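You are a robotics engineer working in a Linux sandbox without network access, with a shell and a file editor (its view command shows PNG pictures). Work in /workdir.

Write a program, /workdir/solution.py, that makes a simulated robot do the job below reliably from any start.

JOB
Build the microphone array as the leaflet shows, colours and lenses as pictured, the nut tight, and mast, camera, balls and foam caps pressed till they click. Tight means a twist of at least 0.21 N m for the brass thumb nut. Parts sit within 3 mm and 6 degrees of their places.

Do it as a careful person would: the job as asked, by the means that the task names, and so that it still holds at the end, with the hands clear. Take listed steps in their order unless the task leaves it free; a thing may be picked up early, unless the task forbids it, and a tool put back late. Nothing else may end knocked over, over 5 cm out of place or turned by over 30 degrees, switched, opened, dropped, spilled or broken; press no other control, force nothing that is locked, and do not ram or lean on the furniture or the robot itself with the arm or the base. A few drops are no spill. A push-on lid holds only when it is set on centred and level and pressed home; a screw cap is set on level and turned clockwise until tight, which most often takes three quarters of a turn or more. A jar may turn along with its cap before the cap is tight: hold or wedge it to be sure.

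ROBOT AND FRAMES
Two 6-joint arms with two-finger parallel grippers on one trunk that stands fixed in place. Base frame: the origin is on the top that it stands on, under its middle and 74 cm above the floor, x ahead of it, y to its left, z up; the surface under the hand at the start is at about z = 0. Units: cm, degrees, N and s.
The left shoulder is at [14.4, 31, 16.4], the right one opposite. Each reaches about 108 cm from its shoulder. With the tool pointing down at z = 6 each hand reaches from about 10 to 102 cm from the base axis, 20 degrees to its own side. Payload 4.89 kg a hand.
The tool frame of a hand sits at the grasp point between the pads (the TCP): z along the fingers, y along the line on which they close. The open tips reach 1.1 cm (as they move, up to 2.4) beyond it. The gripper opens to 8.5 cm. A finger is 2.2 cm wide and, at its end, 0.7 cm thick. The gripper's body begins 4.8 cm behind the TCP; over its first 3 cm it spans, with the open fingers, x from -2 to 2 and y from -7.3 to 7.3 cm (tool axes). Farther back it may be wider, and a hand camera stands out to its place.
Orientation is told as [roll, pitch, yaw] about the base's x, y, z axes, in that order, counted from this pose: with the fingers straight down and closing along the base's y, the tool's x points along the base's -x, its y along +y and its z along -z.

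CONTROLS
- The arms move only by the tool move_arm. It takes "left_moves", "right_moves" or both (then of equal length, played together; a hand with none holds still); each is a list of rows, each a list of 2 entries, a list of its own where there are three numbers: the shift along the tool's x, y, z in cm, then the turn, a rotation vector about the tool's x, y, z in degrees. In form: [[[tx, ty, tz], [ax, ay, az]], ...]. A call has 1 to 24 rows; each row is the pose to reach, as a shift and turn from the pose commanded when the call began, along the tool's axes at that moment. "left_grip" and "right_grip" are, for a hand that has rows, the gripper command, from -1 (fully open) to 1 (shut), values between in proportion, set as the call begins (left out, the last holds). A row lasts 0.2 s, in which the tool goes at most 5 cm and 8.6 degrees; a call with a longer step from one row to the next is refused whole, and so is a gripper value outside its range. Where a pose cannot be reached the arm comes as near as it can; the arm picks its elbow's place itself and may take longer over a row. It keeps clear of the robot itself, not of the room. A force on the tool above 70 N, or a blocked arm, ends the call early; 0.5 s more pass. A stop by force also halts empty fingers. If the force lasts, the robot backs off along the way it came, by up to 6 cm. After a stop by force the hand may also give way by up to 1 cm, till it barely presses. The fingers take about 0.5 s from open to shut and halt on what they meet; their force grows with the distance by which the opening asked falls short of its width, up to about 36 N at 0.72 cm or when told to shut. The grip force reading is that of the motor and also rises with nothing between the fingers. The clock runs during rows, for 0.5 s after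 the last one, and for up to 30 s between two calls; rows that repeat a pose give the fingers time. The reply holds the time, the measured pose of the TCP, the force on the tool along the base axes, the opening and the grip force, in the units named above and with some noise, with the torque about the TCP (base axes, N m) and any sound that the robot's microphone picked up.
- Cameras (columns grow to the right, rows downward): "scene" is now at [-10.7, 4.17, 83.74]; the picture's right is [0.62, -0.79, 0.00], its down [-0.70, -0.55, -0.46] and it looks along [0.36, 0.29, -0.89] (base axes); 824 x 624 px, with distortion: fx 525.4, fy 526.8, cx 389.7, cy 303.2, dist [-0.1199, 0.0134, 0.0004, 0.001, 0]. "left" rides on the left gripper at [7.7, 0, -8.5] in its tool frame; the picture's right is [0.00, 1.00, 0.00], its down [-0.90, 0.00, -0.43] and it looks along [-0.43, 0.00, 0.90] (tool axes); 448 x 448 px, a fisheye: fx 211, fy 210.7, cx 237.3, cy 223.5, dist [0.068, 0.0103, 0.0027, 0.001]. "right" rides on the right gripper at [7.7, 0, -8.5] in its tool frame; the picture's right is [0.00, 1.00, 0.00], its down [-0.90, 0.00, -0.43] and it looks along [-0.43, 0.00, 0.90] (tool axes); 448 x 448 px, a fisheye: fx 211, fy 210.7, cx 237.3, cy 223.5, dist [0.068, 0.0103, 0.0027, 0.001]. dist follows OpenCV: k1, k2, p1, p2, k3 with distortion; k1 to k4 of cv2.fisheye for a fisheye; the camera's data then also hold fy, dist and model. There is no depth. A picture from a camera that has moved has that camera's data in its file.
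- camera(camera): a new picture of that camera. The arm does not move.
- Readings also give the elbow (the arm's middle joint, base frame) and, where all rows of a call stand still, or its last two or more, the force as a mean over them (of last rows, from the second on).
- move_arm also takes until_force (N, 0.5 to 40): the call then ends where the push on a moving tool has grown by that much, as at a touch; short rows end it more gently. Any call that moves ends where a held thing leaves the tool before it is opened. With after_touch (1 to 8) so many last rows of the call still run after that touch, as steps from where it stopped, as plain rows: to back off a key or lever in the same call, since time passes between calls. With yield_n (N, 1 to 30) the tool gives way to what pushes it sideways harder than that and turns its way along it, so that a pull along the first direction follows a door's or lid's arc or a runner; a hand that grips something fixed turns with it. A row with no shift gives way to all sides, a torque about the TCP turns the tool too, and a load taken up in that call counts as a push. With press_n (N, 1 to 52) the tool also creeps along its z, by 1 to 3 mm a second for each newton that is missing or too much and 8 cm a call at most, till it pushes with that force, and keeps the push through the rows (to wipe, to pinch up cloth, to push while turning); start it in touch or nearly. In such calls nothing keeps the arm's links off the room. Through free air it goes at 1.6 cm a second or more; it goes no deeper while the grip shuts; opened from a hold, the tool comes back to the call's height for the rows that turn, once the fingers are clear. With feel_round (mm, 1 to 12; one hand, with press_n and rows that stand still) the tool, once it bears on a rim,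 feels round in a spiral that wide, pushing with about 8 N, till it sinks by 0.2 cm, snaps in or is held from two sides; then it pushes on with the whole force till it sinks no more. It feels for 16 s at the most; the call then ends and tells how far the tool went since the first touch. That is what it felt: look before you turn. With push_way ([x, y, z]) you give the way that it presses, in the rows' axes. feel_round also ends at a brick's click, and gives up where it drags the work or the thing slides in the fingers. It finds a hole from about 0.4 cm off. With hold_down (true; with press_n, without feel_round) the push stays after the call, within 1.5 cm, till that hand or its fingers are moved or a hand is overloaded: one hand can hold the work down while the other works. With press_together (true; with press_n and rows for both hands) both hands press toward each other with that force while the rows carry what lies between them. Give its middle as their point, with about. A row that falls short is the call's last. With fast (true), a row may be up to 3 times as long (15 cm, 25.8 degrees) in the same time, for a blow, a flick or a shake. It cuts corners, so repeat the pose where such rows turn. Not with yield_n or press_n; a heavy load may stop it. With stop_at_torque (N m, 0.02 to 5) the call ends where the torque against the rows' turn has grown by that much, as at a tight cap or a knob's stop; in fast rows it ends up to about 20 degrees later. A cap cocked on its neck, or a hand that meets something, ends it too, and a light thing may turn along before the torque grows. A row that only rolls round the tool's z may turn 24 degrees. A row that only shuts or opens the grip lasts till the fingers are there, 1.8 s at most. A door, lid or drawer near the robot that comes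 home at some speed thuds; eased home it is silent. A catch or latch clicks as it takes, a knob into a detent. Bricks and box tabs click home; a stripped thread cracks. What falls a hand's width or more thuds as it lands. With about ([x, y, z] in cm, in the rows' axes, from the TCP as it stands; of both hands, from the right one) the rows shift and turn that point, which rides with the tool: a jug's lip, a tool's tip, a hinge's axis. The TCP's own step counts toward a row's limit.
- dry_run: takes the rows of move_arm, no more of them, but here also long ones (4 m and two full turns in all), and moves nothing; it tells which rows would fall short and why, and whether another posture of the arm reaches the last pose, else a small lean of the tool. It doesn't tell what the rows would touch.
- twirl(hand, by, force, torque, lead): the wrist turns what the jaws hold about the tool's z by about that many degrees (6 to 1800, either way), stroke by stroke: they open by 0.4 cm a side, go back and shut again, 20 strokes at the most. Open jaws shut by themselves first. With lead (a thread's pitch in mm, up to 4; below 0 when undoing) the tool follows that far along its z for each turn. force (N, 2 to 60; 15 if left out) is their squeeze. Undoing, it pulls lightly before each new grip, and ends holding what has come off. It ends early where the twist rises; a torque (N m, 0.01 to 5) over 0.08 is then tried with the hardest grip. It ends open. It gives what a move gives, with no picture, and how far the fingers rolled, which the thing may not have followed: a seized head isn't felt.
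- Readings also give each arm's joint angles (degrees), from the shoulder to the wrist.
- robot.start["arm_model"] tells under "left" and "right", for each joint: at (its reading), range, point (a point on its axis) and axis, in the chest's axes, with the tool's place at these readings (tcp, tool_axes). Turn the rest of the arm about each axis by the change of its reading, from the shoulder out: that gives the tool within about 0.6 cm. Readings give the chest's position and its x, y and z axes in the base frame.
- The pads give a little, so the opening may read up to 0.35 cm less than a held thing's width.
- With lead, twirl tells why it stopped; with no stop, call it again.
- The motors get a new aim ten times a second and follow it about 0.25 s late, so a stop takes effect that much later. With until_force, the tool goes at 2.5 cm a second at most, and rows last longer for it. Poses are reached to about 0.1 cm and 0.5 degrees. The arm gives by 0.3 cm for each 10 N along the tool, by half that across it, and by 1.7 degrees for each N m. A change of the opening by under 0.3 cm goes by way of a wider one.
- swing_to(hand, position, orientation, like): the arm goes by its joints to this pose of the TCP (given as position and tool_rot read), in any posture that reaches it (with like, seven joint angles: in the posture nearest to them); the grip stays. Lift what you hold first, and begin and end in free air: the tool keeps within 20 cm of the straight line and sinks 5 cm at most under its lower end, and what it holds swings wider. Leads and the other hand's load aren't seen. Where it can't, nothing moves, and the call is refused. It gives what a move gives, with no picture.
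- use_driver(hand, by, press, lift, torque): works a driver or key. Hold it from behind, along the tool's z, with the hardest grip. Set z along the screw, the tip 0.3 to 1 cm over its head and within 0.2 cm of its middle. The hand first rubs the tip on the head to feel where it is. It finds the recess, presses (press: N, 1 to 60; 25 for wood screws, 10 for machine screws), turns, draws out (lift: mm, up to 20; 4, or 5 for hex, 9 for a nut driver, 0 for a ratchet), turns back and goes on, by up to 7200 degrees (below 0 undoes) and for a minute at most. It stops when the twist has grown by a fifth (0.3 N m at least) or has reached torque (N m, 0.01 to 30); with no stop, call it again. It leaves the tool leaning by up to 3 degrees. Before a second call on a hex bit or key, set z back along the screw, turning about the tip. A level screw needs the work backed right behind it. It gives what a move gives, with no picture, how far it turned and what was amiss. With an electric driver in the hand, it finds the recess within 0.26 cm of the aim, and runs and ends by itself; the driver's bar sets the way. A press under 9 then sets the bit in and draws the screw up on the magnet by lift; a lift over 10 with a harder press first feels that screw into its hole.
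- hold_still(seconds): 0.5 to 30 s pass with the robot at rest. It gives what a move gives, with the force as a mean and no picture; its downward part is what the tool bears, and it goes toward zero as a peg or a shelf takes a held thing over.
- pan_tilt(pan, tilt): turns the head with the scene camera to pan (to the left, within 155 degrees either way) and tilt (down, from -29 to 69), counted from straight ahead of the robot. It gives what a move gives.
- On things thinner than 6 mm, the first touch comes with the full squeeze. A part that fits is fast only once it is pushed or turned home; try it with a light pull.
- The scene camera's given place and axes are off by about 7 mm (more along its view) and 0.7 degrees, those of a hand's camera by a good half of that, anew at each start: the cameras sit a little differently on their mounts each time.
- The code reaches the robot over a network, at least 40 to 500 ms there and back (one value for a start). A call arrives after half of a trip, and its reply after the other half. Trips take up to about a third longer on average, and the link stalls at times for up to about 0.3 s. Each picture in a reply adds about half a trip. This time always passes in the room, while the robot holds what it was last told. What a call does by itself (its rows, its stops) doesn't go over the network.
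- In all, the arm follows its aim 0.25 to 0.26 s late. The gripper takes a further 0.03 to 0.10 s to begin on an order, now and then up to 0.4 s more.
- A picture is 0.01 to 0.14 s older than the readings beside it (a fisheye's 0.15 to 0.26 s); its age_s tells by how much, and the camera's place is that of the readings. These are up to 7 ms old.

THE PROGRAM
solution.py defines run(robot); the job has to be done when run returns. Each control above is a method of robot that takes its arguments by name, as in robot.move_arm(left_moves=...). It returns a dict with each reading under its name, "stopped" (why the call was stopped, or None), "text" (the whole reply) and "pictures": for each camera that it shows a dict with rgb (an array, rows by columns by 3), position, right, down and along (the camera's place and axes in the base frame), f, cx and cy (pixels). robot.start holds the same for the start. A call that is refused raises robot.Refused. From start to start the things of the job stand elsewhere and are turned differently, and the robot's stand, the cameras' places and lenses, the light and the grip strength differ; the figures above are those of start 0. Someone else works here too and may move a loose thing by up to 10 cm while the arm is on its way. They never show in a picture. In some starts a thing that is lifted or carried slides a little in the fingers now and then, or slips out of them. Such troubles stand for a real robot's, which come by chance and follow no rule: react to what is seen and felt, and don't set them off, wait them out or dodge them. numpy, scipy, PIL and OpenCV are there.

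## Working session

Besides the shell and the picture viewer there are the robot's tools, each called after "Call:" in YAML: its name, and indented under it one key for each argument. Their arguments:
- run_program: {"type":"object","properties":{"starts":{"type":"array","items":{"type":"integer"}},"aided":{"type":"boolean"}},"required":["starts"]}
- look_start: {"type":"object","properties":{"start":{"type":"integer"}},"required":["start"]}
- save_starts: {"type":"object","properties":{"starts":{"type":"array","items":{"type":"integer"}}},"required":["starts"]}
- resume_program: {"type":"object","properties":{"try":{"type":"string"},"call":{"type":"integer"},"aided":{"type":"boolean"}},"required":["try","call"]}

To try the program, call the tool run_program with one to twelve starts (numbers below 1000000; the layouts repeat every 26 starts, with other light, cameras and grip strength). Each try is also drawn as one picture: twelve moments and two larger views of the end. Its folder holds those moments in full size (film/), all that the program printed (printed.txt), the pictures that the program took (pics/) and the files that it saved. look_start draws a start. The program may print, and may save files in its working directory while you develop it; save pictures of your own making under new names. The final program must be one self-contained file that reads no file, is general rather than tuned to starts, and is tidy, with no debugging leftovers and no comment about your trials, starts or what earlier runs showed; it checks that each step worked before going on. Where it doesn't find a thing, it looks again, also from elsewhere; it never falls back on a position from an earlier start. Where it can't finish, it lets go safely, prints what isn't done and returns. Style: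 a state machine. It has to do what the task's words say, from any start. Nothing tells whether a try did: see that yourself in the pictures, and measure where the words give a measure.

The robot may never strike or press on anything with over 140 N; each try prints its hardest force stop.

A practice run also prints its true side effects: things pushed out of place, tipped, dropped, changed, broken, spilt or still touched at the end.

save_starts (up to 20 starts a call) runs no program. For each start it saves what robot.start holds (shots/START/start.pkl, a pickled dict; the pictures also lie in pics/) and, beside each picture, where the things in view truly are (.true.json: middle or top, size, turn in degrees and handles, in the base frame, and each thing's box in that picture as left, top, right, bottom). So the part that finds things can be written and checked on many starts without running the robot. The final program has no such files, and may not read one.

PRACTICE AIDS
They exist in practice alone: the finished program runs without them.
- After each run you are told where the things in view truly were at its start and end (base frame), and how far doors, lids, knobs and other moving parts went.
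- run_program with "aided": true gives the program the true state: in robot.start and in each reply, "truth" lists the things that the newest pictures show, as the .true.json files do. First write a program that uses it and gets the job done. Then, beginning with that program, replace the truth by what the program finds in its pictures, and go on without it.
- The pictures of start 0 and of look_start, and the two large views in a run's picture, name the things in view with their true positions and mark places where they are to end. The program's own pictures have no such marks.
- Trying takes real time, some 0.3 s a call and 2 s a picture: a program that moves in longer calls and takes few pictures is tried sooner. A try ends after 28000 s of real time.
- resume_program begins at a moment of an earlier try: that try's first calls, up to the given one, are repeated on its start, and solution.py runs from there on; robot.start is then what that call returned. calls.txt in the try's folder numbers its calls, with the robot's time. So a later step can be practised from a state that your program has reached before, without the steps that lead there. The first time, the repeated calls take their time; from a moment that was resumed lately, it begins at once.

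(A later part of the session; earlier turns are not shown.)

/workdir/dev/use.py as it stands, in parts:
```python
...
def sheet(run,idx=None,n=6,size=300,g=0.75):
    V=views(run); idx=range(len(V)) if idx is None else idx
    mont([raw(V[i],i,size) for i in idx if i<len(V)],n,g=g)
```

Call:
resume_program:
  try: "013_start0"
  call: 558
  aided: true

```text
start 0: the program ran to its end; ended at 1207 s after 342 calls; force stops 0; side effects: none; picture: runs/014_start0/film.png
truly, at the start (base frame, cm): array base middle [24.4, 39.7, 3.4], turned -71.0 degrees; white cross middle [26.6, 60.1, 0.4], turned 0.0 degrees; rubber mount middle [24.9, 24.9, 0.9], turned -94.0 degrees; red pencil microphone middle [31.7, 15.1, 3.7], turned -94.0 degrees; rubber mount middle [14.1, 19.1, 0.9], turned -76.0 degrees; yellow pencil microphone middle [32.4, 25.5, 3.7], turned -94.0 degrees; rubber mount middle [25.5, 17.6, 0.9], turned -100.0 degrees; green pencil microphone middle [31.3, 9.9, 3.7], turned -94.0 degrees; rubber mount middle [24.4, 9.4, 0.9], turned -83.0 degrees; blue pencil microphone middle [32.0, 20.3, 3.7], turned -94.0 degrees; square mast middle [21.1, 75.5, 5.3], turned -101.0 degrees; brass thumb nut middle [16.0, 74.3, 0.8], turned -106.0 degrees; stereo camera middle [38.3, 70.4, 1.7], turned -81.0 degrees; round foam cap middle [8.8, 28.8, 1.9], turned -72.0 degrees; round foam cap middle [15.4, 24.5, 1.9], turned -73.0 degrees; round foam cap middle [6.6, 22.5, 1.9], turned -65.0 degrees
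truly, at the end (base frame, cm): array base middle [49.9, -14.0, 3.4], turned -90.0 degrees; white cross middle [49.9, -14.1, 10.1], turned -90.0 degrees; rubber mount middle [24.9, 24.9, 0.9], turned -94.0 degrees; red pencil microphone middle [31.6, 15.1, 3.7], turned -94.0 degrees; rubber mount middle [14.1, 19.1, 0.9], turned -76.0 degrees; yellow pencil microphone middle [32.3, 25.5, 3.7], turned -94.0 degrees; rubber mount middle [56.6, -7.5, 10.6], turned -102.0 degrees; green pencil microphone middle [56.6, -20.7, 11.8], turned -5.0 degrees; rubber mount middle [56.6, -20.7, 10.6], turned -87.0 degrees; blue pencil microphone middle [56.6, -7.5, 11.8], turned -5.0 degrees; square mast middle [49.9, -14.0, 6.5], turned -89.0 degrees; brass thumb nut middle [49.9, -14.0, 11.3], turned -132.0 degrees; stereo camera middle [44.4, -14.0, 3.4], turned -90.0 degrees; round foam cap middle [8.8, 28.8, 1.9], turned -72.0 degrees; round foam cap middle [56.6, -7.5, 14.8], turned -72.0 degrees; round foam cap middle [6.6, 22.5, 1.9], turned -65.0 degrees
 35.8 []
   h 1.15 [0.06 0.04] [40]  t 1186.2 [56.56, -7.55, 17.04] [-0.1, -0.3, 90.1] F [-1.2, 0.2, -0.5] M [0.0, 0.01, 0.01] w 2.9 36.0 []
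   h 0.94 [-0.02 -0.02] [40]  t 1187.4 [56.48, -7.61, 16.83] [-0.1, -0.3, 90.1] F [0.2, -0.1, -0.4] M [-0.01, 0.01, -0.01] w 2.9 35.5 []
   h 0.80 [-0.01 -0.01] [40]  t 1188.6 [56.49, -7.6, 16.69] [-0.1, -0.3, 90.1] F [0.3, 0.0, 0.9] M [0.02, -0.01, -0.01] w 2.9 36.0 []
   h 0.67 [ 0.01 -0.01] [40]  t 1189.7 [56.51, -7.6, 16.56] [-0.1, -0.3, 90.1] F [0.3, 0.8, -0.2] M [0.0, -0.02, -0.01] w 2.9 35.5 []
   h 0.56 [-0.02  0.02] [40]  t 1190.9 [56.48, -7.57, 16.45] [-0.1, -0.3, 90.1] F [0.0, -0.1, -0.3] M [-0.01, -0.03, 0.02] w 2.9 35.5 []
   h 0.41 [-0.    0.03] [40]  t 1192.2 [56.5, -7.56, 16.3] [-0.1, -0.3, 90.1] F [0.5, 1.1, -0.6] M [0.0, 0.0, -0.01] w 2.9 35.8 []
   h 0.31 [-0.01  0.01] [40]  t 1193.3 [56.49, -7.58, 16.2] [-0.1, -0.3, 90.1] F [0.1, 0.3, 0.2] M [-0.02, 0.0, -0.02] w 2.9 35.9 []
   h 0.15 [-0.01  0.02] [40]  t 1194.5 [56.5, -7.57, 16.04] [0.0, -0.4, 90.1] F [-2.6, 1.0, 2.9] M [0.03, 0.09, 0.02] w 2.9 35.4 ['heard: snap']
   h 0.14 [-0.01  0.02] [40]  t 1195.7 [56.5, -7.57, 16.03] [0.0, -0.3, 90.1] F [0.0, 0.2, 5.5] M [0.01, 0.09, 0.0] w 2.9 35.9 []
   h 0.13 [0.01 0.02] [40]  t 1196.8 [56.52, -7.56, 16.02] [0.0, -0.2, 90.1] F [-1.6, -0.5, 9.5] M [-0.05, 0.13, 0.02] w 2.9 35.6 []
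   h 0.13 [0.02 0.03] [40]  t 1198.0 [56.53, -7.55, 16.02] [0.0, -0.2, 90.1] F [-2.5, -0.4, 11.4] M [-0.04, 0.16, 0.0] w 2.9 35.2 []
   h 0.13 [0.03 0.05] [40]  t 1199.2 [56.54, -7.53, 16.02] [0.0, -0.2, 90.1] F [-2.8, -1.3, 14.0] M [-0.07, 0.21, 0.01] w 2.9 35.7 []
   h 0.09 [0.06 0.06] [40]  t 1200.4 [56.57, -7.52, 15.98] [0.0, -0.2, 90.1] F [-2.7, -1.1, 18.0] M [-0.07, 0.2, -0.03] w 2.9 35.5 []
    TRUTH white cross [49.9, -14.0, 10.1] -90.0 0 [9.7, 10.5]
    TRUTH round foam cap [8.8, 28.8, 1.9] -72.0 0 [0.0, 3.7]
    TRUTH round foam cap [56.6, -7.5, 14.7] -72.0 0 [12.9, 16.6]
    TRUTH round foam cap [6.6, 22.5, 1.9] -65.0 0 [0.0, 3.7]
    TRUTH round foam cap [56.6, -20.7, 14.8] -51.0 0 [12.9, 16.6]
[41] eased t 1202.3 [56.58, -7.55, 16.0] [-0.1, -0.5, 90.1] F [-1.1, 3.5, 9.7] M [0.07, 0.1, -0.02] w 2.9 36.0 []
    TRUTH white cross [49.9, -14.1, 10.1] -90.0 0 [9.7, 10.5]
    TRUTH round foam cap [8.8, 28.8, 1.9] -72.0 0 [0.0, 3.7]
    TRUTH round foam cap [56.6, -7.5, 14.8] -72.0 0 [12.9, 16.6]
    TRUTH round foam cap [6.6, 22.5, 1.9] -65.0 0 [0.0, 3.7]
    TRUTH round foam cap [56.6, -20.7, 14.8] -51.0 0 [12.9, 16.6]
```

```bash
cd /workdir; cat runs/014_start0/printed.txt | grep -v "TRUTH round\|TRUTH white" | sed -e 's/ M \[[^]]*\]//' -e 's/ t [0-9.]* / /' | cut -c1-130 | awk 'NR%1==0' | grep -v "^   h [12]\.[3-9]" | head -150; python3 -c "
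from dev.use import *
sheet(14,None,7,280)"
```

```text
seen [24.29  9.3   0.  ] yaw -0.00 tilt 0.00 0.9251700680272109 view 0
[1] at grasp [24.28, 9.32, 3.44] [-0.1, 0.1, 90.1] F [0.0, 0.1, 0.4] w 4.59 0.0 []
[1] gripped [24.28, 9.32, 3.43] [-0.1, 0.1, 90.1] F [0.0, -0.9, 0.6] w 2.96 35.8 []
hold [0.03 0.08 3.44] 0.8461538461538461 view 1
[2] lifted [24.28, 9.31, 7.46] [-0.1, 0.1, 90.1] F [-0.8, 0.3, -1.4] w 2.96 35.8 []
hold2 [-0.    0.39 -0.37  4.03  0.01  0.01] 0.7843137254901961 view 2
cross [ 49.89 -14.11   9.72] yaw -90.14 tilt 0.00 0.8571428571428571
[5] above [56.56, -20.62, 14.3] [0.1, -0.2, 90.2] F [-0.1, -0.2, 0.5] w 2.96 36.0 ['taken']
   h 1.17 [0.   0.08] [5]  [56.54, -20.6, 14.21] [0.1, -0.2, 90.2] F [0.9, 0.4, -0.4] w 2.96 35.4 []
   h 1.02 [0.   0.06] [5]  [56.54, -20.62, 14.06] [0.1, -0.2, 90.1] F [0.0, 0.2, 0.3] w 2.96 35.2 []
   h 0.90 [0.02 0.08] [5]  [56.56, -20.6, 13.94] [0.1, -0.2, 90.2] F [-0.7, 0.1, 0.2] w 2.96 35.7 []
   h 0.81 [0.01 0.05] [5]  [56.55, -20.63, 13.85] [0.1, -0.2, 90.2] F [0.5, -0.9, 0.6] w 2.96 35.8 []
   h 0.79 [0.01 0.03] [5]  [56.55, -20.65, 13.83] [0.1, -0.2, 90.1] F [0.3, -1.0, 2.5] w 2.96 35.9 []
   h 0.56 [ 0.01 -0.  ] [5]  [56.55, -20.68, 13.6] [0.2, -0.1, 90.2] F [-0.4, -2.0, 0.1] w 2.96 35.9 []
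   h 0.46 [0.01 0.01] [5]  [56.55, -20.67, 13.5] [0.1, -0.2, 90.1] F [-0.1, -1.0, 0.4] w 2.96 36.2 []
   h 0.37 [-0.01  0.02] [5]  [56.53, -20.66, 13.41] [0.1, -0.2, 90.2] F [0.1, 0.0, -0.3] w 2.96 35.8 []
   h 0.22 [0.02 0.01] [5]  [56.56, -20.67, 13.26] [0.1, -0.2, 90.1] F [-0.8, -0.5, 0.1] w 2.96 35.3 []
   h 0.12 [0.02 0.  ] [5]  [56.56, -20.68, 13.16] [0.1, -0.2, 90.2] F [0.0, 0.3, -0.2] w 2.96 35.9 []
   h 0.10 [0.02 0.02] [5]  [56.55, -20.66, 13.14] [0.0, -0.1, 90.1] F [0.7, -2.8, 2.8] w 2.96 36.0 []
   h 0.09 [0.03 0.01] [5]  [56.56, -20.67, 13.13] [0.0, -0.1, 90.1] F [0.8, -3.2, 7.1] w 2.96 35.8 []
   h 0.08 [0.03 0.01] [5]  [56.56, -20.67, 13.12] [0.0, -0.1, 90.1] F [-0.4, -3.0, 9.2] w 2.96 35.8 []
   h 0.08 [0.04 0.02] [5]  [56.57, -20.66, 13.12] [0.0, -0.1, 90.1] F [0.0, -2.6, 12.6] w 2.96 35.9 []
   h 0.07 [0.04 0.01] [5]  [56.57, -20.67, 13.11] [0.0, -0.2, 90.1] F [-4.2, -1.9, 13.5] w 2.96 36.0 []
   h 0.03 [0.04 0.04] [5]  [56.56, -20.64, 13.07] [-0.1, -0.1, 90.0] F [-2.3, -3.4, 16.5] w 2.96 36.3 []
    TRUTH rubber mount [24.9, 24.9, 0.9] -94.0 0 [0.0, 1.8]
    TRUTH rubber mount [14.1, 19.1, 0.9] -76.0 0 [0.0, 1.8]
    TRUTH rubber mount [25.5, 17.6, 0.9] -100.0 0 [0.0, 1.8]
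    TRUTH rubber mount [56.6, -20.6, 10.6] -82.0 0 [9.7, 11.5]
[6] eased [56.56, -20.64, 13.07] [0.0, -0.2, 90.1] F [-2.1, -0.1, 7.8] w 2.96 35.8 []
    TRUTH rubber mount [24.9, 24.9, 0.9] -94.0 0 [0.0, 1.8]
    TRUTH rubber mount [14.1, 19.1, 0.9] -76.0 0 [0.0, 1.8]
    TRUTH rubber mount [25.5, 17.6, 0.9] -100.0 0 [0.0, 1.8]
    TRUTH rubber mount [56.5, -20.6, 10.6] -82.0 0 [9.7, 11.5]
seen [25.39 17.55  0.  ] yaw -0.00 tilt 0.00 0.9315068493150684 view 7
[8] at grasp [25.48, 17.52, 3.37] [-0.3, 0.1, 90.1] F [0.1, -0.6, -1.0] w 4.63 0.2 []
[8] gripped [25.46, 17.52, 3.37] [-0.3, 0.1, 90.1] F [-0.2, -0.5, -0.3] w 2.93 35.1 []
hold [-0.    0.04  3.38] 0.7672413793103449 view 8
[9] lifted [25.43, 17.55, 7.44] [-0.2, 0.1, 90.1] F [0.4, 0.6, -0.6] w 2.93 35.7 []
hold2 [-0.    0.06  0.14  3.65  0.01  0.02] 0.6122448979591837 view 9
cross [ 49.84 -14.09   9.71] yaw -90.13 tilt 0.00 0.7168576104746317
[12] above [56.49, -7.53, 14.21] [-0.1, 0.0, 89.7] F [0.0, -0.3, -1.1] w 2.93 35.4 ['taken']
   h 1.14 [ 0.02 -0.01] [12]  [56.49, -7.54, 14.12] [-0.1, 0.0, 89.7] F [0.5, 0.7, 0.3] w 2.93 35.1 []
   h 0.98 [0.03 0.02] [12]  [56.5, -7.51, 13.96] [-0.1, 0.0, 89.7] F [-0.5, -0.2, -0.8] w 2.93 35.4 []
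   h 0.88 [0.04 0.01] [12]  [56.51, -7.52, 13.86] [-0.1, 0.0, 89.7] F [0.2, 0.0, 0.6] w 2.93 35.4 []
   h 0.78 [0.02 0.01] [12]  [56.49, -7.52, 13.76] [-0.1, 0.0, 89.7] F [0.2, 0.8, -0.5] w 2.93 35.2 []
   h 0.69 [ 0.01 -0.01] [12]  [56.48, -7.54, 13.67] [-0.1, 0.0, 89.7] F [-0.2, 0.7, 0.1] w 2.93 35.1 []
   h 0.53 [0.01 0.02] [12]  [56.48, -7.51, 13.51] [-0.1, 0.0, 89.7] F [1.0, -0.6, 0.1] w 2.93 35.5 []
   h 0.41 [ 0.03 -0.01] [12]  [56.5, -7.54, 13.39] [-0.1, 0.0, 89.7] F [1.2, -0.7, 0.0] w 2.93 35.2 []
   h 0.31 [-0.   -0.03] [12]  [56.47, -7.56, 13.29] [-0.1, 0.0, 89.7] F [0.7, 0.8, -0.1] w 2.93 35.8 []
   h 0.17 [ 0.01 -0.02] [12]  [56.48, -7.55, 13.15] [-0.1, 0.0, 89.7] F [-0.1, 0.1, 0.0] w 2.93 35.1 []
   h 0.07 [ 0.04 -0.02] [12]  [56.51, -7.55, 13.05] [-0.1, 0.0, 89.7] F [-0.5, 0.1, 1.3] w 2.93 35.1 []
   h 0.06 [ 0.04 -0.01] [12]  [56.51, -7.54, 13.04] [-0.1, 0.0, 89.7] F [-1.4, 0.1, 5.7] w 2.93 35.5 []
   h 0.06 [ 0.05 -0.02] [12]  [56.51, -7.55, 13.04] [-0.2, -0.1, 89.7] F [1.6, 2.1, 6.8] w 2.93 35.1 []
   h 0.05 [ 0.04 -0.02] [12]  [56.51, -7.55, 13.03] [-0.1, 0.0, 89.8] F [0.2, 1.5, 8.2] w 2.93 35.2 []
   h 0.05 [ 0.04 -0.02] [12]  [56.51, -7.55, 13.03] [-0.1, 0.0, 89.8] F [0.4, 1.1, 11.3] w 2.93 35.2 []
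   h 0.04 [ 0.05 -0.02] [12]  [56.52, -7.55, 13.02] [-0.1, 0.0, 89.8] F [-0.6, 0.5, 13.2] w 2.93 34.9 []
   h 0.03 [ 0.05 -0.02] [12]  [56.52, -7.55, 13.01] [-0.1, 0.0, 89.9] F [-1.0, -0.3, 15.3] w 2.93 35.0 []
    TRUTH rubber mount [24.9, 24.9, 0.9] -94.0 0 [0.0, 1.8]
    TRUTH rubber mount [14.1, 19.1, 0.9] -76.0 0 [0.0, 1.8]
    TRUTH rubber mount [56.5, -7.5, 10.6] -102.0 0 [9.7, 11.5]
    TRUTH rubber mount [56.6, -20.6, 10.6] -82.0 0 [9.7, 11.5]
[13] eased [56.51, -7.54, 13.0] [-0.1, 0.1, 89.8] F [2.0, 0.1, 9.3] w 2.93 35.6 []
    TRUTH rubber mount [24.9, 24.9, 0.9] -94.0 0 [0.0, 1.8]
    TRUTH rubber mount [14.1, 19.1, 0.9] -76.0 0 [0.0, 1.8]
    TRUTH rubber mount [56.5, -7.5, 10.6] -103.0 0 [9.7, 11.5]
    TRUTH rubber mount [56.5, -20.6, 10.6] -82.0 0 [9.7, 11.5]
seen [31.24  9.86  0.6 ] yaw -0.00 tilt 0.00 0.8435374149659864 view 14
[15] at grasp [31.2, 9.88, 6.26] [0.1, 0.2, 0.0] F [-0.2, -0.1, 0.3] w 3.8 0.0 []
[15] gripped [31.19, 9.88, 6.26] [0.1, 0.2, 0.0] F [-0.4, -0.2, 0.2] w 2.23 35.3 []
hold [-0.07 -0.1   5.66] 0.7692307692307693 view 15
[16] lifted [31.18, 9.88, 10.19] [0.1, 0.2, 0.0] F [0.3, 0.5, -0.1] w 2.23 36.1 []
hold2 [ 0.16  0.   -0.19  0.    0.12  0.  ] 0.8796296296296297 view 16
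cross [ 49.88 -14.12   9.7 ] yaw -90.14 tilt 0.00 0.6637931034482759
[19] above [56.31, -20.8, 17.41] [-0.6, -0.2, 90.1] F [0.1, -1.4, -0.2] w 2.23 35.5 ['taken']
   h 3.06 [0.07 0.03] [19]  [56.35, -20.77, 17.22] [-0.6, -0.2, 90.1] F [-0.4, 0.7, 0.0] w 2.23 35.8 []
   h 2.27 [0.13 0.02] [19]  [56.41, -20.78, 16.43] [-0.6, -0.2, 90.1] F [-0.9, -0.6, 0.2] w 2.23 35.6 []
   h 2.07 [ 0.08 -0.05] [19]  [56.35, -20.85, 16.23] [-0.7, -0.2, 90.1] F [1.4, 0.1, -0.1] w 2.23 35.8 []
   h 1.25 [0.09 0.01] [19]  [56.37, -20.79, 15.41] [-0.6, -0.2, 90.1] F [-0.1, 0.3, -1.7] w 2.23 36.1 []
   h 1.03 [0.07 0.  ] [19]  [56.35, -20.8, 15.19] [-0.6, -0.2, 90.1] F [-0.7, -0.5, -0.5] w 2.23 35.6 []
   h 0.84 [0.08 0.  ] [19]  [56.36, -20.8, 15.0] [-0.6, -0.2, 90.1] F [0.2, 0.1, 0.2] w 2.23 35.4 []
   h 0.61 [0.09 0.03] [19]  [56.37, -20.77, 14.77] [-0.6, -0.2, 90.1] F [-0.1, -0.7, 0.2] w 2.23 35.4 []
   h 0.41 [0.07 0.01] [19]  [56.35, -20.79, 14.57] [-0.6, -0.2, 90.1] F [0.8, -0.2, -1.0] w 2.23 35.7 []
   h 0.24 [0.1  0.03] [19]  [56.38, -20.77, 14.4] [-0.6, -0.2, 90.1] F [-0.8, 0.3, -0.3] w 2.23 36.0 []
   h 0.21 [0.13 0.03] [19]  [56.41, -20.77, 14.37] [-0.6, -0.2, 90.1] F [-0.7, -0.9, 3.5] w 2.23 35.8 []
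   h 0.20 [0.14 0.03] [19]  [56.43, -20.77, 14.36] [-0.5, -0.2, 90.1] F [-1.7, -0.5, 8.3] w 2.23 35.5 []
   h 0.17 [0.15 0.01] [19]  [56.43, -20.79, 14.33] [-0.6, -0.2, 90.1] F [-2.6, -0.3, 11.4] w 2.23 35.9 []
   h 0.16 [0.17 0.01] [19]  [56.45, -20.79, 14.32] [-0.6, -0.2, 90.1] F [-4.1, -0.3, 16.4] w 2.23 36.1 []
    TRUTH red pencil microphone [31.7, 15.1, 3.7] -94.0 0 [0.6, 6.8]
    TRUTH green pencil microphone [56.5, -20.6, 11.8] -4.0 0 [8.7, 14.9]
    TRUTH blue pencil microphone [32.0, 20.3, 3.7] -94.0 0 [0.6, 6.8]
[20] eased [56.46, -20.79, 14.33] [-0.6, -0.2, 90.1] F [-1.8, -0.8, 7.0] w 2.23 35.8 []
    TRUTH red pencil microphone [31.7, 15.1, 3.7] -94.0 0 [0.6, 6.8]
    TRUTH yellow pencil microphone [32.4, 25.5, 3.7] -94.0 0 [0.6, 6.8]
    TRUTH green pencil microphone [56.5, -20.6, 11.8] -4.0 0 [8.7, 14.9]
    TRUTH blue pencil microphone [32.0, 20.3, 3.7] -94.0 0 [0.6, 6.8]
seen [31.95 20.23  0.6 ] yaw -0.00 tilt 0.00 0.8299319727891157 view 21
[22] at grasp [32.03, 20.33, 6.17] [0.3, 0.0, -0.2] F [0.5, 0.0, 0.9] w 3.84 0.1 []
[22] gripped [32.03, 20.33, 6.17] [0.3, 0.0, -0.2] F [0.2, -0.1, 0.5] w 2.19 36.1 []
hold [ 0.05 -0.1   5.57] 0.7722772277227723 view 22
[23] lifted [31.97, 20.27, 10.12] [0.3, 0.0, -0.2] F [0.0, -0.2, -0.5] w 2.19 35.7 []
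hold2 [ 0.1   0.   -0.2   0.    0.52  0.  ] 0.8725490196078431 view 23
cross [ 49.86 -14.08   9.72] yaw -90.10 tilt 0.00 0.7022653721682848
[26] above [56.3, -7.39, 17.33] [-0.1, 0.4, 89.8] F [-0.1, 0.0, -0.1] w 2.19 35.5 ['taken']
   h 3.04 [-0.04  0.02] [26]  [56.29, -7.4, 17.11] [-0.1, 0.4, 89.8] F [-0.1, 0.2, -0.3] w 2.19 35.7 []
   h 2.28 [ 0.04 -0.02] [26]  [56.37, -7.44, 16.35] [-0.2, 0.4, 89.8] F [0.8, 0.8, -0.8] w 2.19 36.0 []
   h 2.15 [0.04 0.01] [26]  [56.35, -7.42, 16.22] [-0.4, 0.3, 89.8] F [2.7, 0.8, 1.9] w 2.19 36.0 []
   h 1.17 [0.07 0.  ] [26]  [56.37, -7.42, 15.24] [-0.5, 0.4, 89.8] F [3.8, -0.2, 2.7] w 2.19 35.4 []
   h 0.86 [0.06 0.01] [26]  [56.39, -7.41, 14.93] [-0.2, 0.4, 89.8] F [1.1, -1.2, -0.4] w 2.19 35.8 []
   h 0.83 [ 0.06 -0.01] [26]  [56.37, -7.44, 14.9] [-0.4, 0.3, 89.8] F [1.7, 0.9, 1.3] w 2.19 36.3 []
   h 0.60 [ 0.06 -0.01] [26]  [56.38, -7.44, 14.67] [-0.3, 0.3, 89.8] F [3.4, 1.9, 1.1] w 2.19 35.9 []
   h 0.31 [ 0.07 -0.01] [26]  [56.4, -7.43, 14.38] [-0.2, 0.4, 89.8] F [0.6, 0.0, 0.9] w 2.19 36.1 []
   h 0.21 [0.07 0.01] [26]  [56.38, -7.41, 14.28] [-0.4, 0.4, 89.8] F [2.4, 0.3, 1.9] w 2.19 35.2 []
   h 0.19 [0.08 0.01] [26]  [56.4, -7.42, 14.26] [-0.3, 0.3, 89.8] F [2.2, 0.6, 6.1] w 2.19 35.5 []
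   h 0.18 [0.1  0.02] [26]  [56.41, -7.4, 14.25] [-0.4, 0.4, 89.8] F [2.8, -0.6, 11.0] w 2.19 35.6 []
   h 0.16 [0.09 0.  ] [26]  [56.41, -7.42, 14.23] [-0.2, 0.4, 89.9] F [-3.1, -2.0, 15.6] w 2.19 35.9 []
    TRUTH red pencil microphone [31.6, 15.1, 3.7] -94.0 0 [0.6, 6.8]
    TRUTH green pencil microphone [56.5, -20.6, 11.8] -4.0 0 [8.7, 14.9]
    TRUTH blue pencil microphone [56.4, -7.4, 11.8] -4.0 0 [8.7, 14.9]
[27] eased [56.41, -7.42, 14.24] [-0.3, 0.3, 89.9] F [1.8, 1.6, 5.3] w 2.19 35.4 []
    TRUTH red pencil microphone [31.6, 15.1, 3.7] -94.0 0 [0.6, 6.8]
    TRUTH green pencil microphone [56.5, -20.6, 11.8] -4.0 0 [8.7, 14.9]
    TRUTH blue pencil microphone [56.4, -7.5, 11.8] -4.0 0 [8.7, 14.9]
seen [22.8   3.36  0.  ] yaw -0.00 tilt 0.00 0.8394160583941606 view 28
[29] at grasp [22.89, 3.37, 3.18] [-0.1, 0.2, 90.0] F [-0.6, -0.8, -0.2] w 4.46 0.1 []
[29] gripped [22.89, 3.36, 3.18] [-0.1, 0.2, 90.0] F [0.1, 0.1, 0.0] w 2.88 35.4 []
hold [-0.01  0.07  3.18] 0.711864406779661 view 29
[30] lifted [22.91, 3.37, 7.16] [-0.1, 0.2, 90.0] F [0.1, 0.1, 0.6] w 2.88 36.0 []
hold2 [-0.   -0.09  0.27  2.9   0.    0.01] 0.7192982456140351 view 30
cross [ 49.88 -14.11   9.65] yaw -90.22 tilt 0.00 0.6467065868263473
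[33] above [56.52, -20.81, 18.14] [0.0, -0.1, 90.0] F [-0.2, 0.9, 0.5] w 2.88 35.9 ['taken']
   h 2.15 [ 0.02 -0.08] [33]  [56.52, -20.81, 18.03] [0.0, -0.1, 90.0] F [0.2, -0.2, 1.0] w 2.88 35.9 []
   h 2.05 [ 0.04 -0.07] [33]  [56.54, -20.8, 17.93] [0.0, -0.1, 90.0] F [-0.6, 1.4, 1.3] w 2.88 35.7 []
   h 1.23 [ 0.02 -0.04] [33]  [56.52, -20.77, 17.11] [0.0, -0.1, 90.0] F [-0.5, 0.8, 0.4] w 2.88 35.8 []
   h 1.12 [ 0.01 -0.02] [33]  [56.51, -20.75, 17.0] [0.0, -0.1, 90.0] F [0.1, -0.2, -0.2] w 2.88 35.8 []
   h 0.87 [ 0.01 -0.04] [33]  [56.51, -20.77, 16.75] [0.0, -0.1, 90.0] F [0.3, 0.4, 0.2] w 2.88 35.8 []
   h 0.77 [ 0.03 -0.02] [33]  [56.53, -20.75, 16.65] [0.0, -0.1, 90.0] F [-0.1, 0.9, -0.9] w 2.88 36.0 []
   h 0.67 [ 0.04 -0.02] [33]  [56.54, -20.75, 16.55] [0.0, -0.1, 90.0] F [-1.1, -0.2, -0.3] w 2.88 35.7 []
   h 0.51 [ 0.01 -0.  ] [33]  [56.51, -20.73, 16.39] [0.0, -0.1, 90.0] F [-0.1, 0.7, -0.8] w 2.88 35.7 []
   h 0.30 [ 0.08 -0.08] [33]  [56.59, -20.81, 16.18] [0.1, -0.1, 90.0] F [-0.1, 0.3, -0.5] w 2.88 35.2 []
   h 0.19 [ 0.05 -0.07] [33]  [56.56, -20.8, 16.07] [0.1, -0.2, 90.0] F [0.6, 1.7, -0.2] w 2.88 35.9 ['heard: snap']
   h 0.17 [ 0.06 -0.05] [33]  [56.56, -20.78, 16.05] [0.0, -0.1, 90.0] F [-0.9, 0.8, 2.8] w 2.88 35.7 []
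   h 0.16 [ 0.04 -0.07] [33]  [56.54, -20.8, 16.04] [-0.1, -0.2, 90.0] F [0.1, 1.1, 6.8] w 2.88 35.6 []
   h 0.16 [ 0.05 -0.07] [33]  [56.54, -20.8, 16.04] [-0.2, -0.2, 90.0] F [-0.5, 1.5, 9.9] w 2.88 35.9 []
   h 0.16 [ 0.07 -0.06] [33]  [56.57, -20.79, 16.04] [0.0, -0.1, 90.0] F [-2.5, -0.5, 11.1] w 2.88 35.7 []
   h 0.15 [ 0.07 -0.07] [33]  [56.56, -20.8, 16.03] [-0.2, -0.2, 90.0] F [-2.8, 0.6, 15.8] w 2.88 35.7 []
[34] eased [56.55, -20.79, 16.04] [-0.3, -0.1, 90.0] F [1.3, 0.0, 9.0] w 2.88 36.3 []
seen [15.29 24.51  0.  ] yaw -0.00 tilt 0.00 0.8970588235294118 view 35
[36] at grasp [15.27, 24.53, 3.19] [0.0, 0.2, 90.1] F [0.0, 0.7, -0.1] w 4.42 0.0 []
[36] gripped [15.28, 24.53, 3.19] [0.0, 0.2, 90.1] F [0.3, 0.2, -0.1] w 2.9 35.9 []
hold [-0.06  0.07  3.19] 0.5666666666666667 view 36
```

View /workdir/m.png

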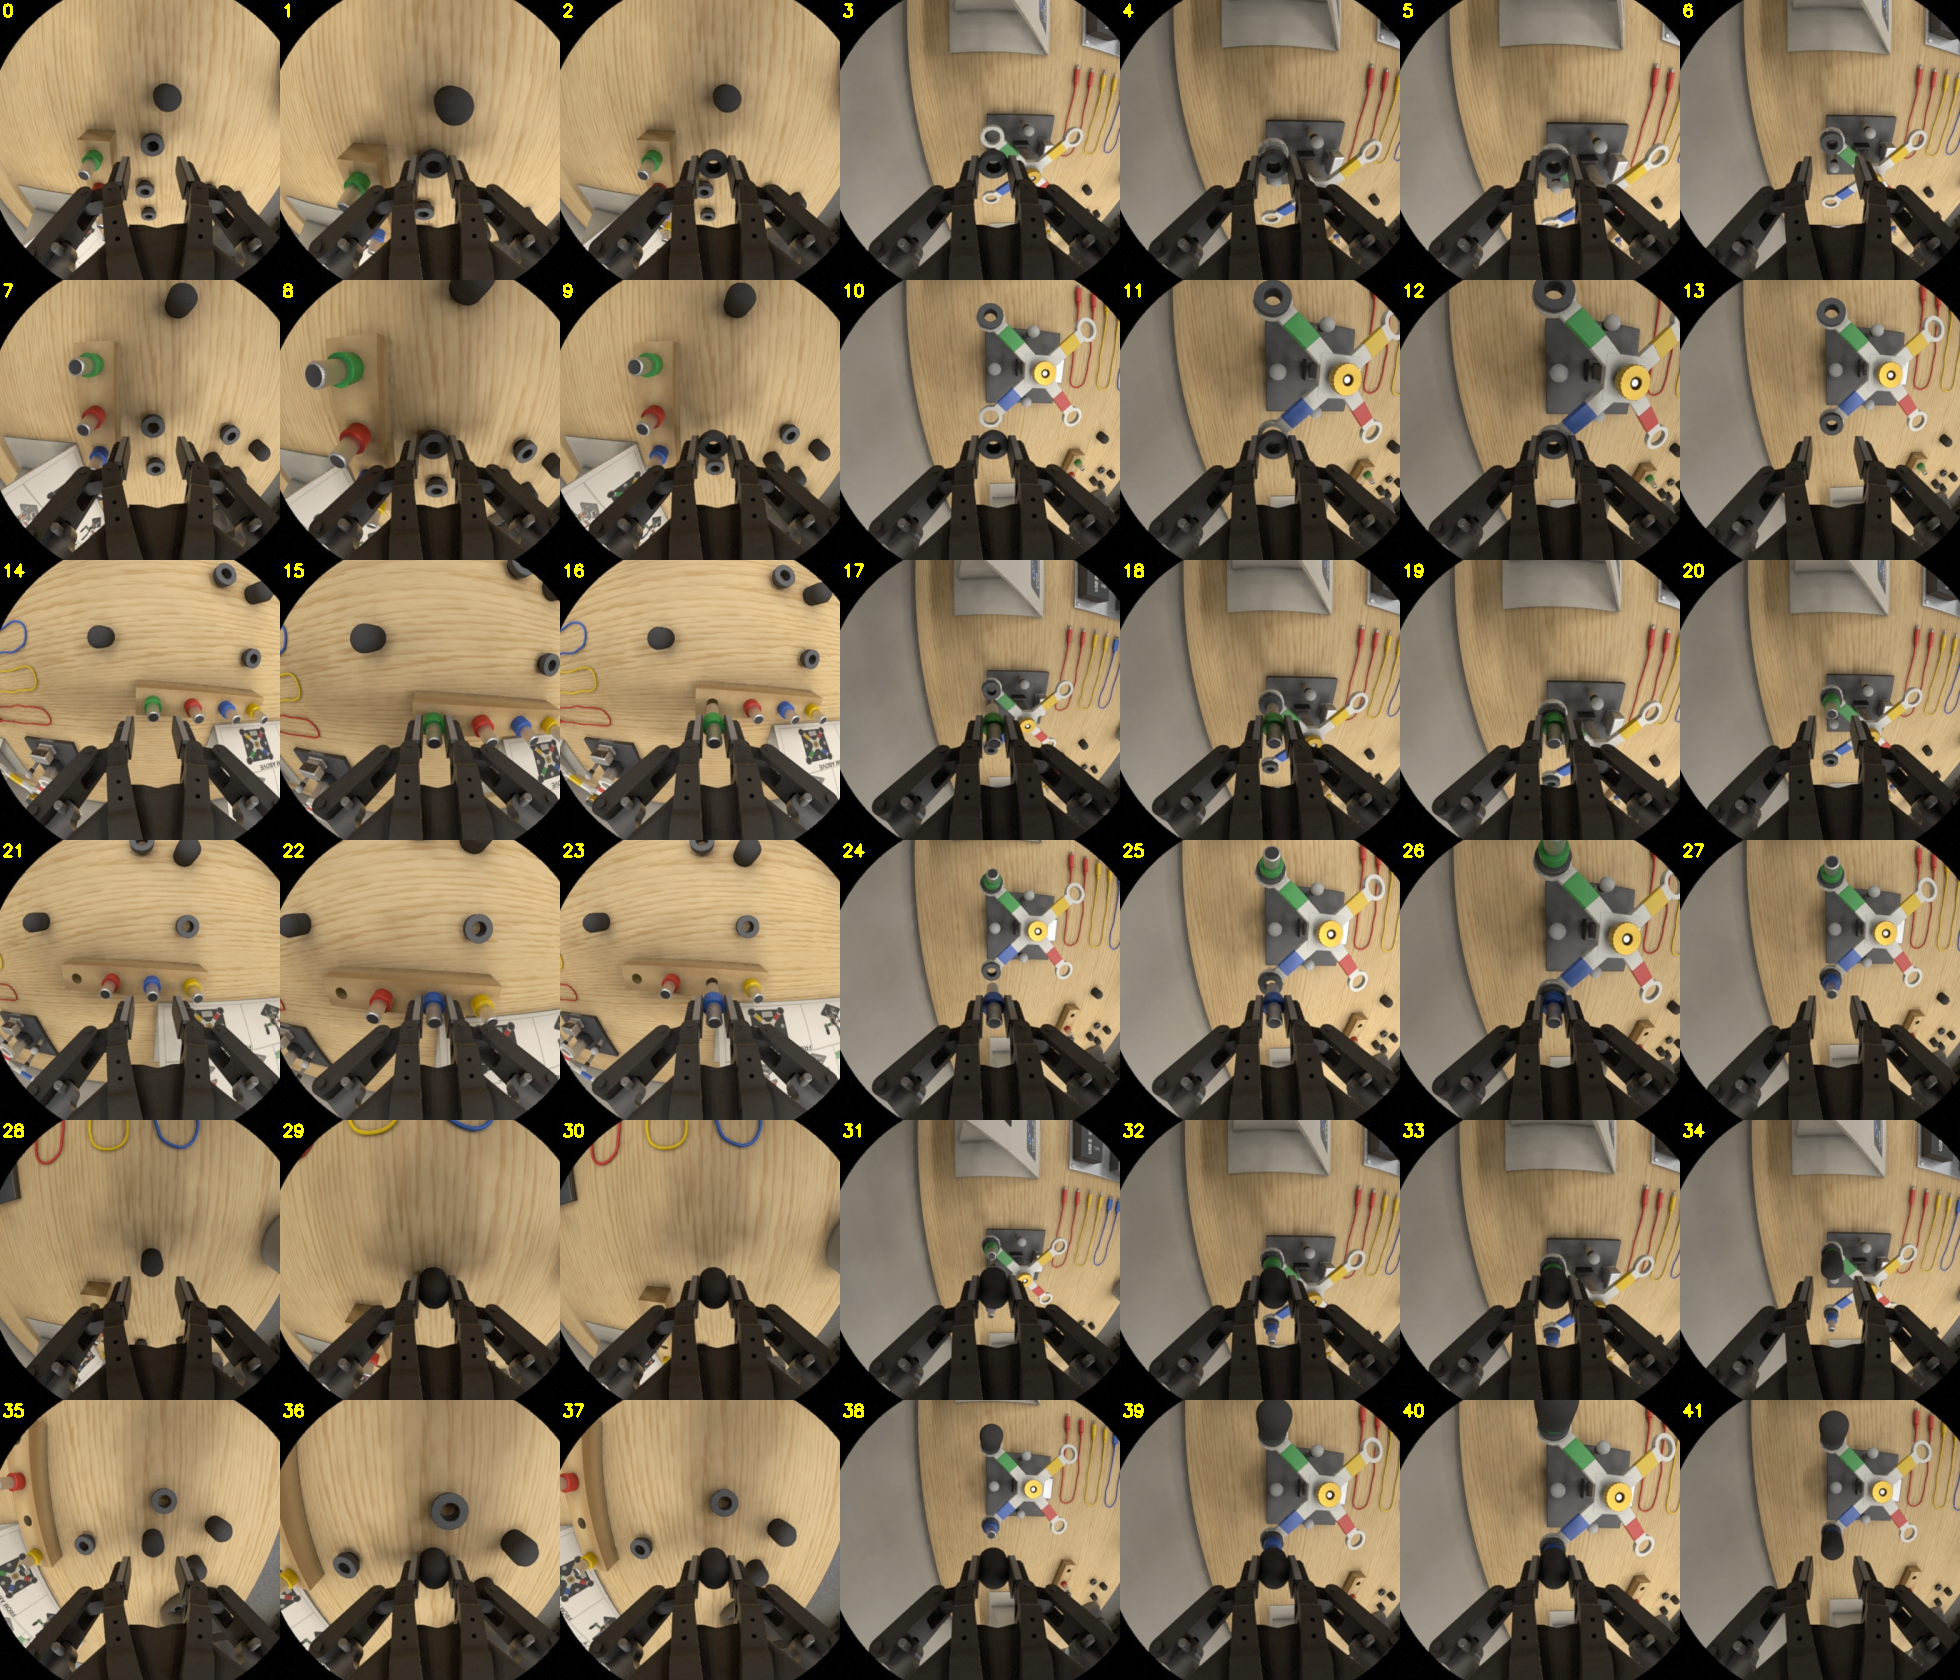

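```bash
cd /workdir; cat > dev/layouts.py <<'EOF'
import json,glob,numpy as np,cv2,pickle
def layout(n):
    out=[]
    for f in glob.glob(f'/workdir/shots/{n%26}/pics/*.true.json'):
        for t in json.load(open(f))['things']:
            if not any(o['name']==t['name'] and np.hypot(*(np.array(o['centre'])-t['centre'])[:2])<0.5 for o in out): out.append(t)
    return out
if __name__=='__main__':
    ims=[]
    for n in range(26):
        im=np.full((300,330,3),235,np.uint8); P=lambda x,y:(int(270-3*y),int(240-3*x))
        cv2.circle(im,P(6,42),22,(90,90,90),-1); cv2.circle(im,P(6,42),63,(150,150,150),1); cv2.circle(im,P(0,0),18,(90,90,90),-1)
        L=layout(n); cnt={}
        for t in L:
            x,y,z=t['centre']; nm=t['name']; k=nm.split()[-1]; cnt[k]=cnt.get(k,0)+1
            col={'base':(60,60,60),'cross':(255,150,0),'mount':(160,0,160),'cap':(0,0,0),'ball':(0,160,255),'mast':(0,0,255),'nut':(0,200,200),'camera':(0,150,0),'microphone':(255,0,0)}.get(k,(200,200,200))
            box=cv2.boxPoints(((x,y),tuple(t['size'][:2]),t['yaw']))
            cv2.polylines(im,[np.array([P(*b) for b in box])],True,col,1 if k in('base','cross') else 2)
        cv2.putText(im,str(n),(3,15),0,0.5,(0,0,0),1); cv2.rectangle(im,(0,0),(329,299),(0,0,0),1); ims.append(im)
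        g=lambda k:[(t['centre'][:2],round(float(np.hypot(t['centre'][0]-6,t['centre'][1]-42)),1)) for t in L if t['name'].endswith(k)]
        print(n,cnt.get('mount'),cnt.get('cap'),cnt.get('ball'),'mast',g('mast'),'cross',g('cross'),'nut',g('nut'),'cam',g('camera'),'base',g('base'), set(t['name'] for t in L if t['name'].split()[-1] not in ('base','cross','mount','cap','ball','mast','nut','camera','microphone')))
    while len(ims)%6: ims.append(ims[0]*0)
    cv2.imwrite('/workdir/m.png',np.vstack([np.hstack(ims[i:i+6]) for i in range(0,len(ims),6)]))
EOF
python3 dev/layouts.py; python3 -c "
import pickle,numpy as np
for n in range(26):
    s=pickle.load(open(f'shots/{n}/start.pkl','rb')); print(n,s['left_position'],s['left_tool_rot'],s['right_position'],s['right_tool_rot'],s['left_joint angles'][:1],s['right_joint angles'][:1])
print(s['arm_model'])
"
```

```text
0 4 3 None mast [([21.1, 75.5], 36.7)] cross [([26.6, 60.1], 27.4)] nut [([16.0, 74.3], 33.8)] cam [([38.3, 70.4], 43.0)] base [([24.4, 39.7], 18.5)] set()
1 4 3 None mast [([21.7, 76.0], 37.4)] cross [([28.6, 59.8], 28.8)] nut [([28.2, 72.4], 37.6)] cam [([42.0, 64.7], 42.6)] base [([22.7, 42.1], 16.7)] set()
2 4 3 None mast [([15.3, 73.7], 33.0)] cross [([23.5, 60.5], 25.5)] nut [([23.0, 75.5], 37.6)] cam [([36.9, 71.3], 42.6)] base [([29.1, 40.2], 23.2)] set()
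3 4 3 None mast [([12.1, 76.4], 34.9)] cross [([28.5, 60.4], 29.1)] nut [([17.1, 74.0], 33.9)] cam [([43.0, 67.0], 44.7)] base [([22.7, 41.5], 16.7)] set()
4 4 3 None mast [([10.5, 61.9], 20.4)] cross [([23.6, 61.1], 26.0)] nut [([16.7, 75.9], 35.5)] cam [([40.9, 64.7], 41.6)] base [([23.4, 37.9], 17.9)] set()
5 4 3 None mast [([7.9, 65.9], 24.0)] cross [([22.5, 58.9], 23.6)] nut [([27.9, 73.2], 38.1)] cam [([40.0, 67.5], 42.5)] base [([28.0, 37.8], 22.4)] set()
6 4 3 None mast [([11.1, 64.2], 22.8)] cross [([23.5, 61.5], 26.2)] nut [([18.5, 75.0], 35.3)] cam [([44.6, 73.6], 49.9)] base [([27.8, 40.5], 21.9)] set()
7 4 3 None mast [([12.9, 74.5], 33.2)] cross [([21.9, 58.9], 23.2)] nut [([22.8, 73.6], 35.8)] cam [([38.1, 71.6], 43.7)] base [([24.4, 39.4], 18.6)] set()
8 4 3 None mast [([18.3, 72.7], 33.1)] cross [([21.0, 59.6], 23.1)] nut [([23.8, 78.1], 40.2)] cam [([36.0, 78.8], 47.5)] base [([24.1, 39.3], 18.3)] set()
9 4 3 None mast [([10.5, 60.0], 18.6)] cross [([27.6, 60.1], 28.2)] nut [([22.9, 77.7], 39.5)] cam [([29.2, 75.7], 40.9)] base [([25.9, 41.4], 19.9)] set()
10 4 3 None mast [([13.3, 67.5], 26.5)] cross [([28.8, 60.2], 29.2)] nut [([14.7, 72.6], 31.8)] cam [([26.2, 78.9], 42.1)] base [([21.8, 40.0], 15.9)] set()
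11 4 3 None mast [([18.4, 74.8], 35.1)] cross [([13.5, 58.2], 17.9)] nut [([35.4, 66.2], 38.1)] cam [([26.8, 70.3], 35.1)] base [([22.5, 37.8], 17.0)] set()
12 4 3 None mast [([9.2, 72.5], 30.7)] cross [([26.8, 60.3], 27.7)] nut [([13.1, 60.4], 19.7)] cam [([22.2, 78.1], 39.6)] base [([22.4, 40.3], 16.5)] set()
13 4 3 None mast [([8.6, 70.2], 28.3)] cross [([25.6, 60.0], 26.6)] nut [([23.1, 74.2], 36.5)] cam [([32.3, 79.4], 45.7)] base [([21.8, 40.0], 15.9)] set()
14 4 3 None mast [([16.7, 72.8], 32.6)] cross [([19.7, 60.0], 22.6)] nut [([27.7, 77.2], 41.4)] cam [([35.0, 67.4], 38.6)] base [([27.9, 40.0], 22.0)] set()
15 4 3 None mast [([13.4, 71.4], 30.3)] cross [([25.6, 62.0], 28.0)] nut [([37.1, 65.3], 38.9)] cam [([37.2, 71.7], 43.1)] base [([28.2, 42.0], 22.2)] set()
16 4 3 None mast [([11.8, 73.0], 31.5)] cross [([26.7, 60.1], 27.5)] nut [([37.9, 73.8], 45.0)] cam [([29.3, 73.2], 38.9)] base [([25.7, 42.0], 19.7)] set()
17 4 3 None mast [([15.2, 66.5], 26.2)] cross [([26.0, 60.0], 26.9)] nut [([14.8, 72.6], 31.8)] cam [([34.6, 73.3], 42.4)] base [([23.1, 42.0], 17.1)] set()
18 4 3 None mast [([5.5, 68.0], 26.0)] cross [([22.5, 60.6], 24.9)] nut [([38.6, 71.8], 44.2)] cam [([30.3, 75.9], 41.7)] base [([29.8, 40.6], 23.8)] set()
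19 4 3 None mast [([11.9, 68.0], 26.7)] cross [([29.5, 60.6], 30.0)] nut [([17.0, 60.8], 21.8)] cam [([35.8, 76.0], 45.2)] base [([24.4, 39.6], 18.6)] set()
20 4 3 None mast [([20.9, 78.7], 39.6)] cross [([22.7, 61.5], 25.7)] nut [([27.2, 73.6], 38.1)] cam [([34.9, 68.7], 39.3)] base [([26.1, 41.4], 20.1)] set()
21 4 3 None mast [([5.3, 67.8], 25.8)] cross [([28.9, 61.6], 30.1)] nut [([16.4, 71.4], 31.2)] cam [([37.7, 77.2], 47.4)] base [([27.5, 41.1], 21.5)] set()
22 4 3 None mast [([18.5, 72.0], 32.5)] cross [([26.4, 59.4], 26.8)] nut [([25.0, 76.9], 39.7)] cam [([32.6, 74.3], 41.8)] base [([27.5, 38.7], 21.8)] set()
23 4 3 None mast [([6.4, 62.0], 20.0)] cross [([21.0, 58.9], 22.6)] nut [([39.2, 68.1], 42.2)] cam [([27.5, 76.2], 40.4)] base [([23.4, 38.6], 17.7)] set()
24 4 3 None mast [([12.0, 61.8], 20.7)] cross [([25.3, 61.5], 27.4)] nut [([16.3, 76.5], 36.0)] cam [([30.3, 78.3], 43.7)] base [([25.0, 40.7], 19.0)] set()
25 4 3 None mast [([16.3, 78.3], 37.7)] cross [([20.0, 65.1], 27.0)] nut [([24.0, 82.2], 44.0)] cam [([38.2, 80.3], 50.0)] base [([23.6, 45.4], 17.9)] set()
0 [39.88, 50.96, 33.79] [0.0, 0.0, 0.0] [38.39, 5.97, 31.74] [0.0, 0.0, 0.0] [-37.3] [42.6]
1 [29.31, 76.85, 25.88] [0.0, 0.0, 0.0] [38.57, 4.83, 31.23] [0.0, 0.0, 0.0] [-74.8] [41.6]
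2 [29.43, 76.87, 35.13] [0.0, 0.0, 0.0] [47.41, 2.23, 27.64] [0.0, 0.0, 0.0] [-74.7] [34.2]
3 [28.09, 76.02, 24.63] [0.0, 0.0, 0.0] [38.59, 4.54, 31.19] [0.0, 0.0, -0.1] [-76.3] [41.4]
4 [44.94, 64.52, 29.23] [0.0, 0.0, 0.0] [47.31, 4.02, 26.61] [0.0, -0.1, 0.0] [-47.4] [35.6]
5 [42.13, 49.14, 32.84] [0.0, 0.0, 0.0] [47.41, 2.45, 29.14] [0.0, 0.0, 0.0] [-32.6] [34.3]
6 [29.53, 76.94, 29.05] [0.0, 0.0, 0.0] [46.97, 6.82, 28.03] [0.0, 0.0, 0.0] [-74.7] [37.9]
7 [45.08, 58.53, 30.99] [0.0, 0.0, 0.0] [38.26, 6.79, 27.23] [0.0, 0.0, 0.0] [-41.4] [43.3]
8 [43.56, 66.9, 34.21] [0.0, 0.0, 0.0] [65.34, -28.21, 27.19] [0.0, 0.0, 0.0] [-50.9] [0.4]
9 [44.28, 53.44, 24.95] [0.0, 0.0, 0.0] [47.43, 2.19, 30.94] [0.0, 0.0, 0.0] [-36.3] [34.1]
10 [31.47, 78.69, 29.0] [0.0, 0.0, 0.0] [38.31, 6.45, 31.19] [0.0, 0.0, -0.1] [-72.7] [43.0]
11 [43.97, 50.67, 30.17] [0.0, 0.0, 0.0] [38.69, 3.09, 33.7] [0.0, 0.0, 0.0] [-33.0] [40.1]
12 [30.81, 77.99, 25.58] [0.0, 0.0, 0.0] [47.35, 3.25, 30.69] [0.0, 0.0, 0.0] [-73.3] [35.0]
13 [45.24, 67.0, 30.28] [0.0, 0.0, 0.0] [38.61, 4.41, 32.98] [0.0, 0.0, 0.0] [-49.2] [41.2]
14 [51.24, 53.72, 27.64] [0.0, 0.0, 0.0] [47.45, 1.78, 31.93] [0.0, 0.0, 0.0] [-31.2] [33.8]
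15 [31.47, 78.68, 33.98] [0.0, 0.0, 0.0] [47.48, 0.02, 28.14] [0.0, 0.0, 0.0] [-72.7] [32.3]
16 [28.91, 76.51, 35.12] [0.0, 0.0, 0.0] [65.34, -28.2, 27.18] [0.0, 0.0, 0.0] [-75.3] [0.4]
17 [31.27, 78.5, 26.29] [0.0, 0.0, 0.0] [65.36, -28.17, 26.27] [0.0, 0.0, 0.0] [-72.9] [0.4]
18 [51.24, 59.44, 33.76] [0.0, 0.0, 0.0] [46.53, 9.24, 28.46] [0.0, 0.0, 0.0] [-37.2] [39.8]
19 [54.88, 59.42, 26.69] [0.0, 0.0, 0.0] [38.41, 5.65, 34.71] [0.0, 0.0, 0.0] [-34.6] [42.3]
20 [45.05, 60.37, 27.67] [0.0, 0.0, 0.0] [47.05, 6.35, 24.42] [0.0, 0.0, 0.0] [-43.3] [37.5]
21 [34.41, 50.13, 29.81] [0.0, 0.0, -0.1] [47.21, 5.01, 26.75] [0.0, -0.1, 0.0] [-43.0] [36.4]
22 [29.75, 77.14, 29.7] [0.0, 0.0, 0.0] [47.44, 1.67, 32.09] [0.0, 0.0, 0.0] [-74.4] [33.7]
23 [43.96, 47.55, 28.38] [0.0, 0.0, 0.0] [65.32, -28.19, 27.18] [0.1, -0.1, 0.0] [-28.7] [0.4]
24 [46.58, 55.51, 29.86] [0.0, 0.0, 0.0] [47.42, 1.94, 31.11] [0.0, 0.0, 0.0] [-36.7] [33.9]
25 [30.13, 77.42, 33.52] [0.0, 0.0, 0.0] [65.35, -28.19, 27.2] [0.0, 0.0, 0.0] [-74.0] [0.4]
{'left': {'at': [-73.97, -11.52, 0.0, 101.98, 90.46, 90.01, -73.97], 'range': [[-170.0, 170.0], [-95.0, 112.0], [0.0, 0.0], [2.0, 164.0], [-66.0, 273.0], [-170.0, 170.0], [-175.0, 175.0]], 'point': [[6.0, 42.0, 0.0], [19.26, 38.19, 0.0], [19.26, 38.19, 0.0], [4.33, 33.65, 41.65], [15.15, 71.33, 41.33], [27.36, 67.82, 41.33], [30.12, 77.43, 31.33]], 'axis': [[0.0, 0.0, -1.0], [-0.9611, 0.2761, 0.0], [0.0, 0.0, 0.0], [-0.9611, 0.2761, 0.0], [0.9611, -0.2761, 0.0], [0.2761, 0.9611, 0.0], [0.0002, -0.0001, 1.0]], 'slides': [False, False, False, False, False, False, False], 'tcp': [30.12, 77.43, 17.13], 'tool_axes': [[-1.0, 0.0, 0.0002], [0.0, 1.0, 0.0001], [-0.0002, 0.0001, -1.0]]}, 'right': {'at': [0.39, 14.6, 0.0, 84.4, 99.01, 90.01, 0.39], 'range': [[-170.0, 170.0],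 [-95.0, 112.0], [0.0, 0.0], [2.0, 164.0], [-66.0, 273.0], [-170.0, 170.0], [-175.0, 175.0]], 'point': [[6.0, -42.0, 0.0], [5.9, -28.2, 0.0], [5.9, -28.2, 0.0], [16.71, -41.23, 41.13], [55.43, -40.96, 35.0], [55.34, -28.26, 35.0], [65.34, -28.19, 25.0]], 'axis': [[0.0, 0.0, 1.0], [-0.0069, 1.0, 0.0], [0.0, 0.0, 0.0], [-0.0069, 1.0, 0.0], [0.0069, -1.0, 0.0], [-1.0, -0.0069, -0.0001], [0.0001, -0.0001, -1.0]], 'slides': [False, False, False, False, False, False, False], 'tcp': [65.34, -28.19, 10.79], 'tool_axes': [[-1.0, -0.0001, -0.0001], [-0.0001, 1.0, -0.0001], [0.0001, -0.0001, -1.0]]}}
```

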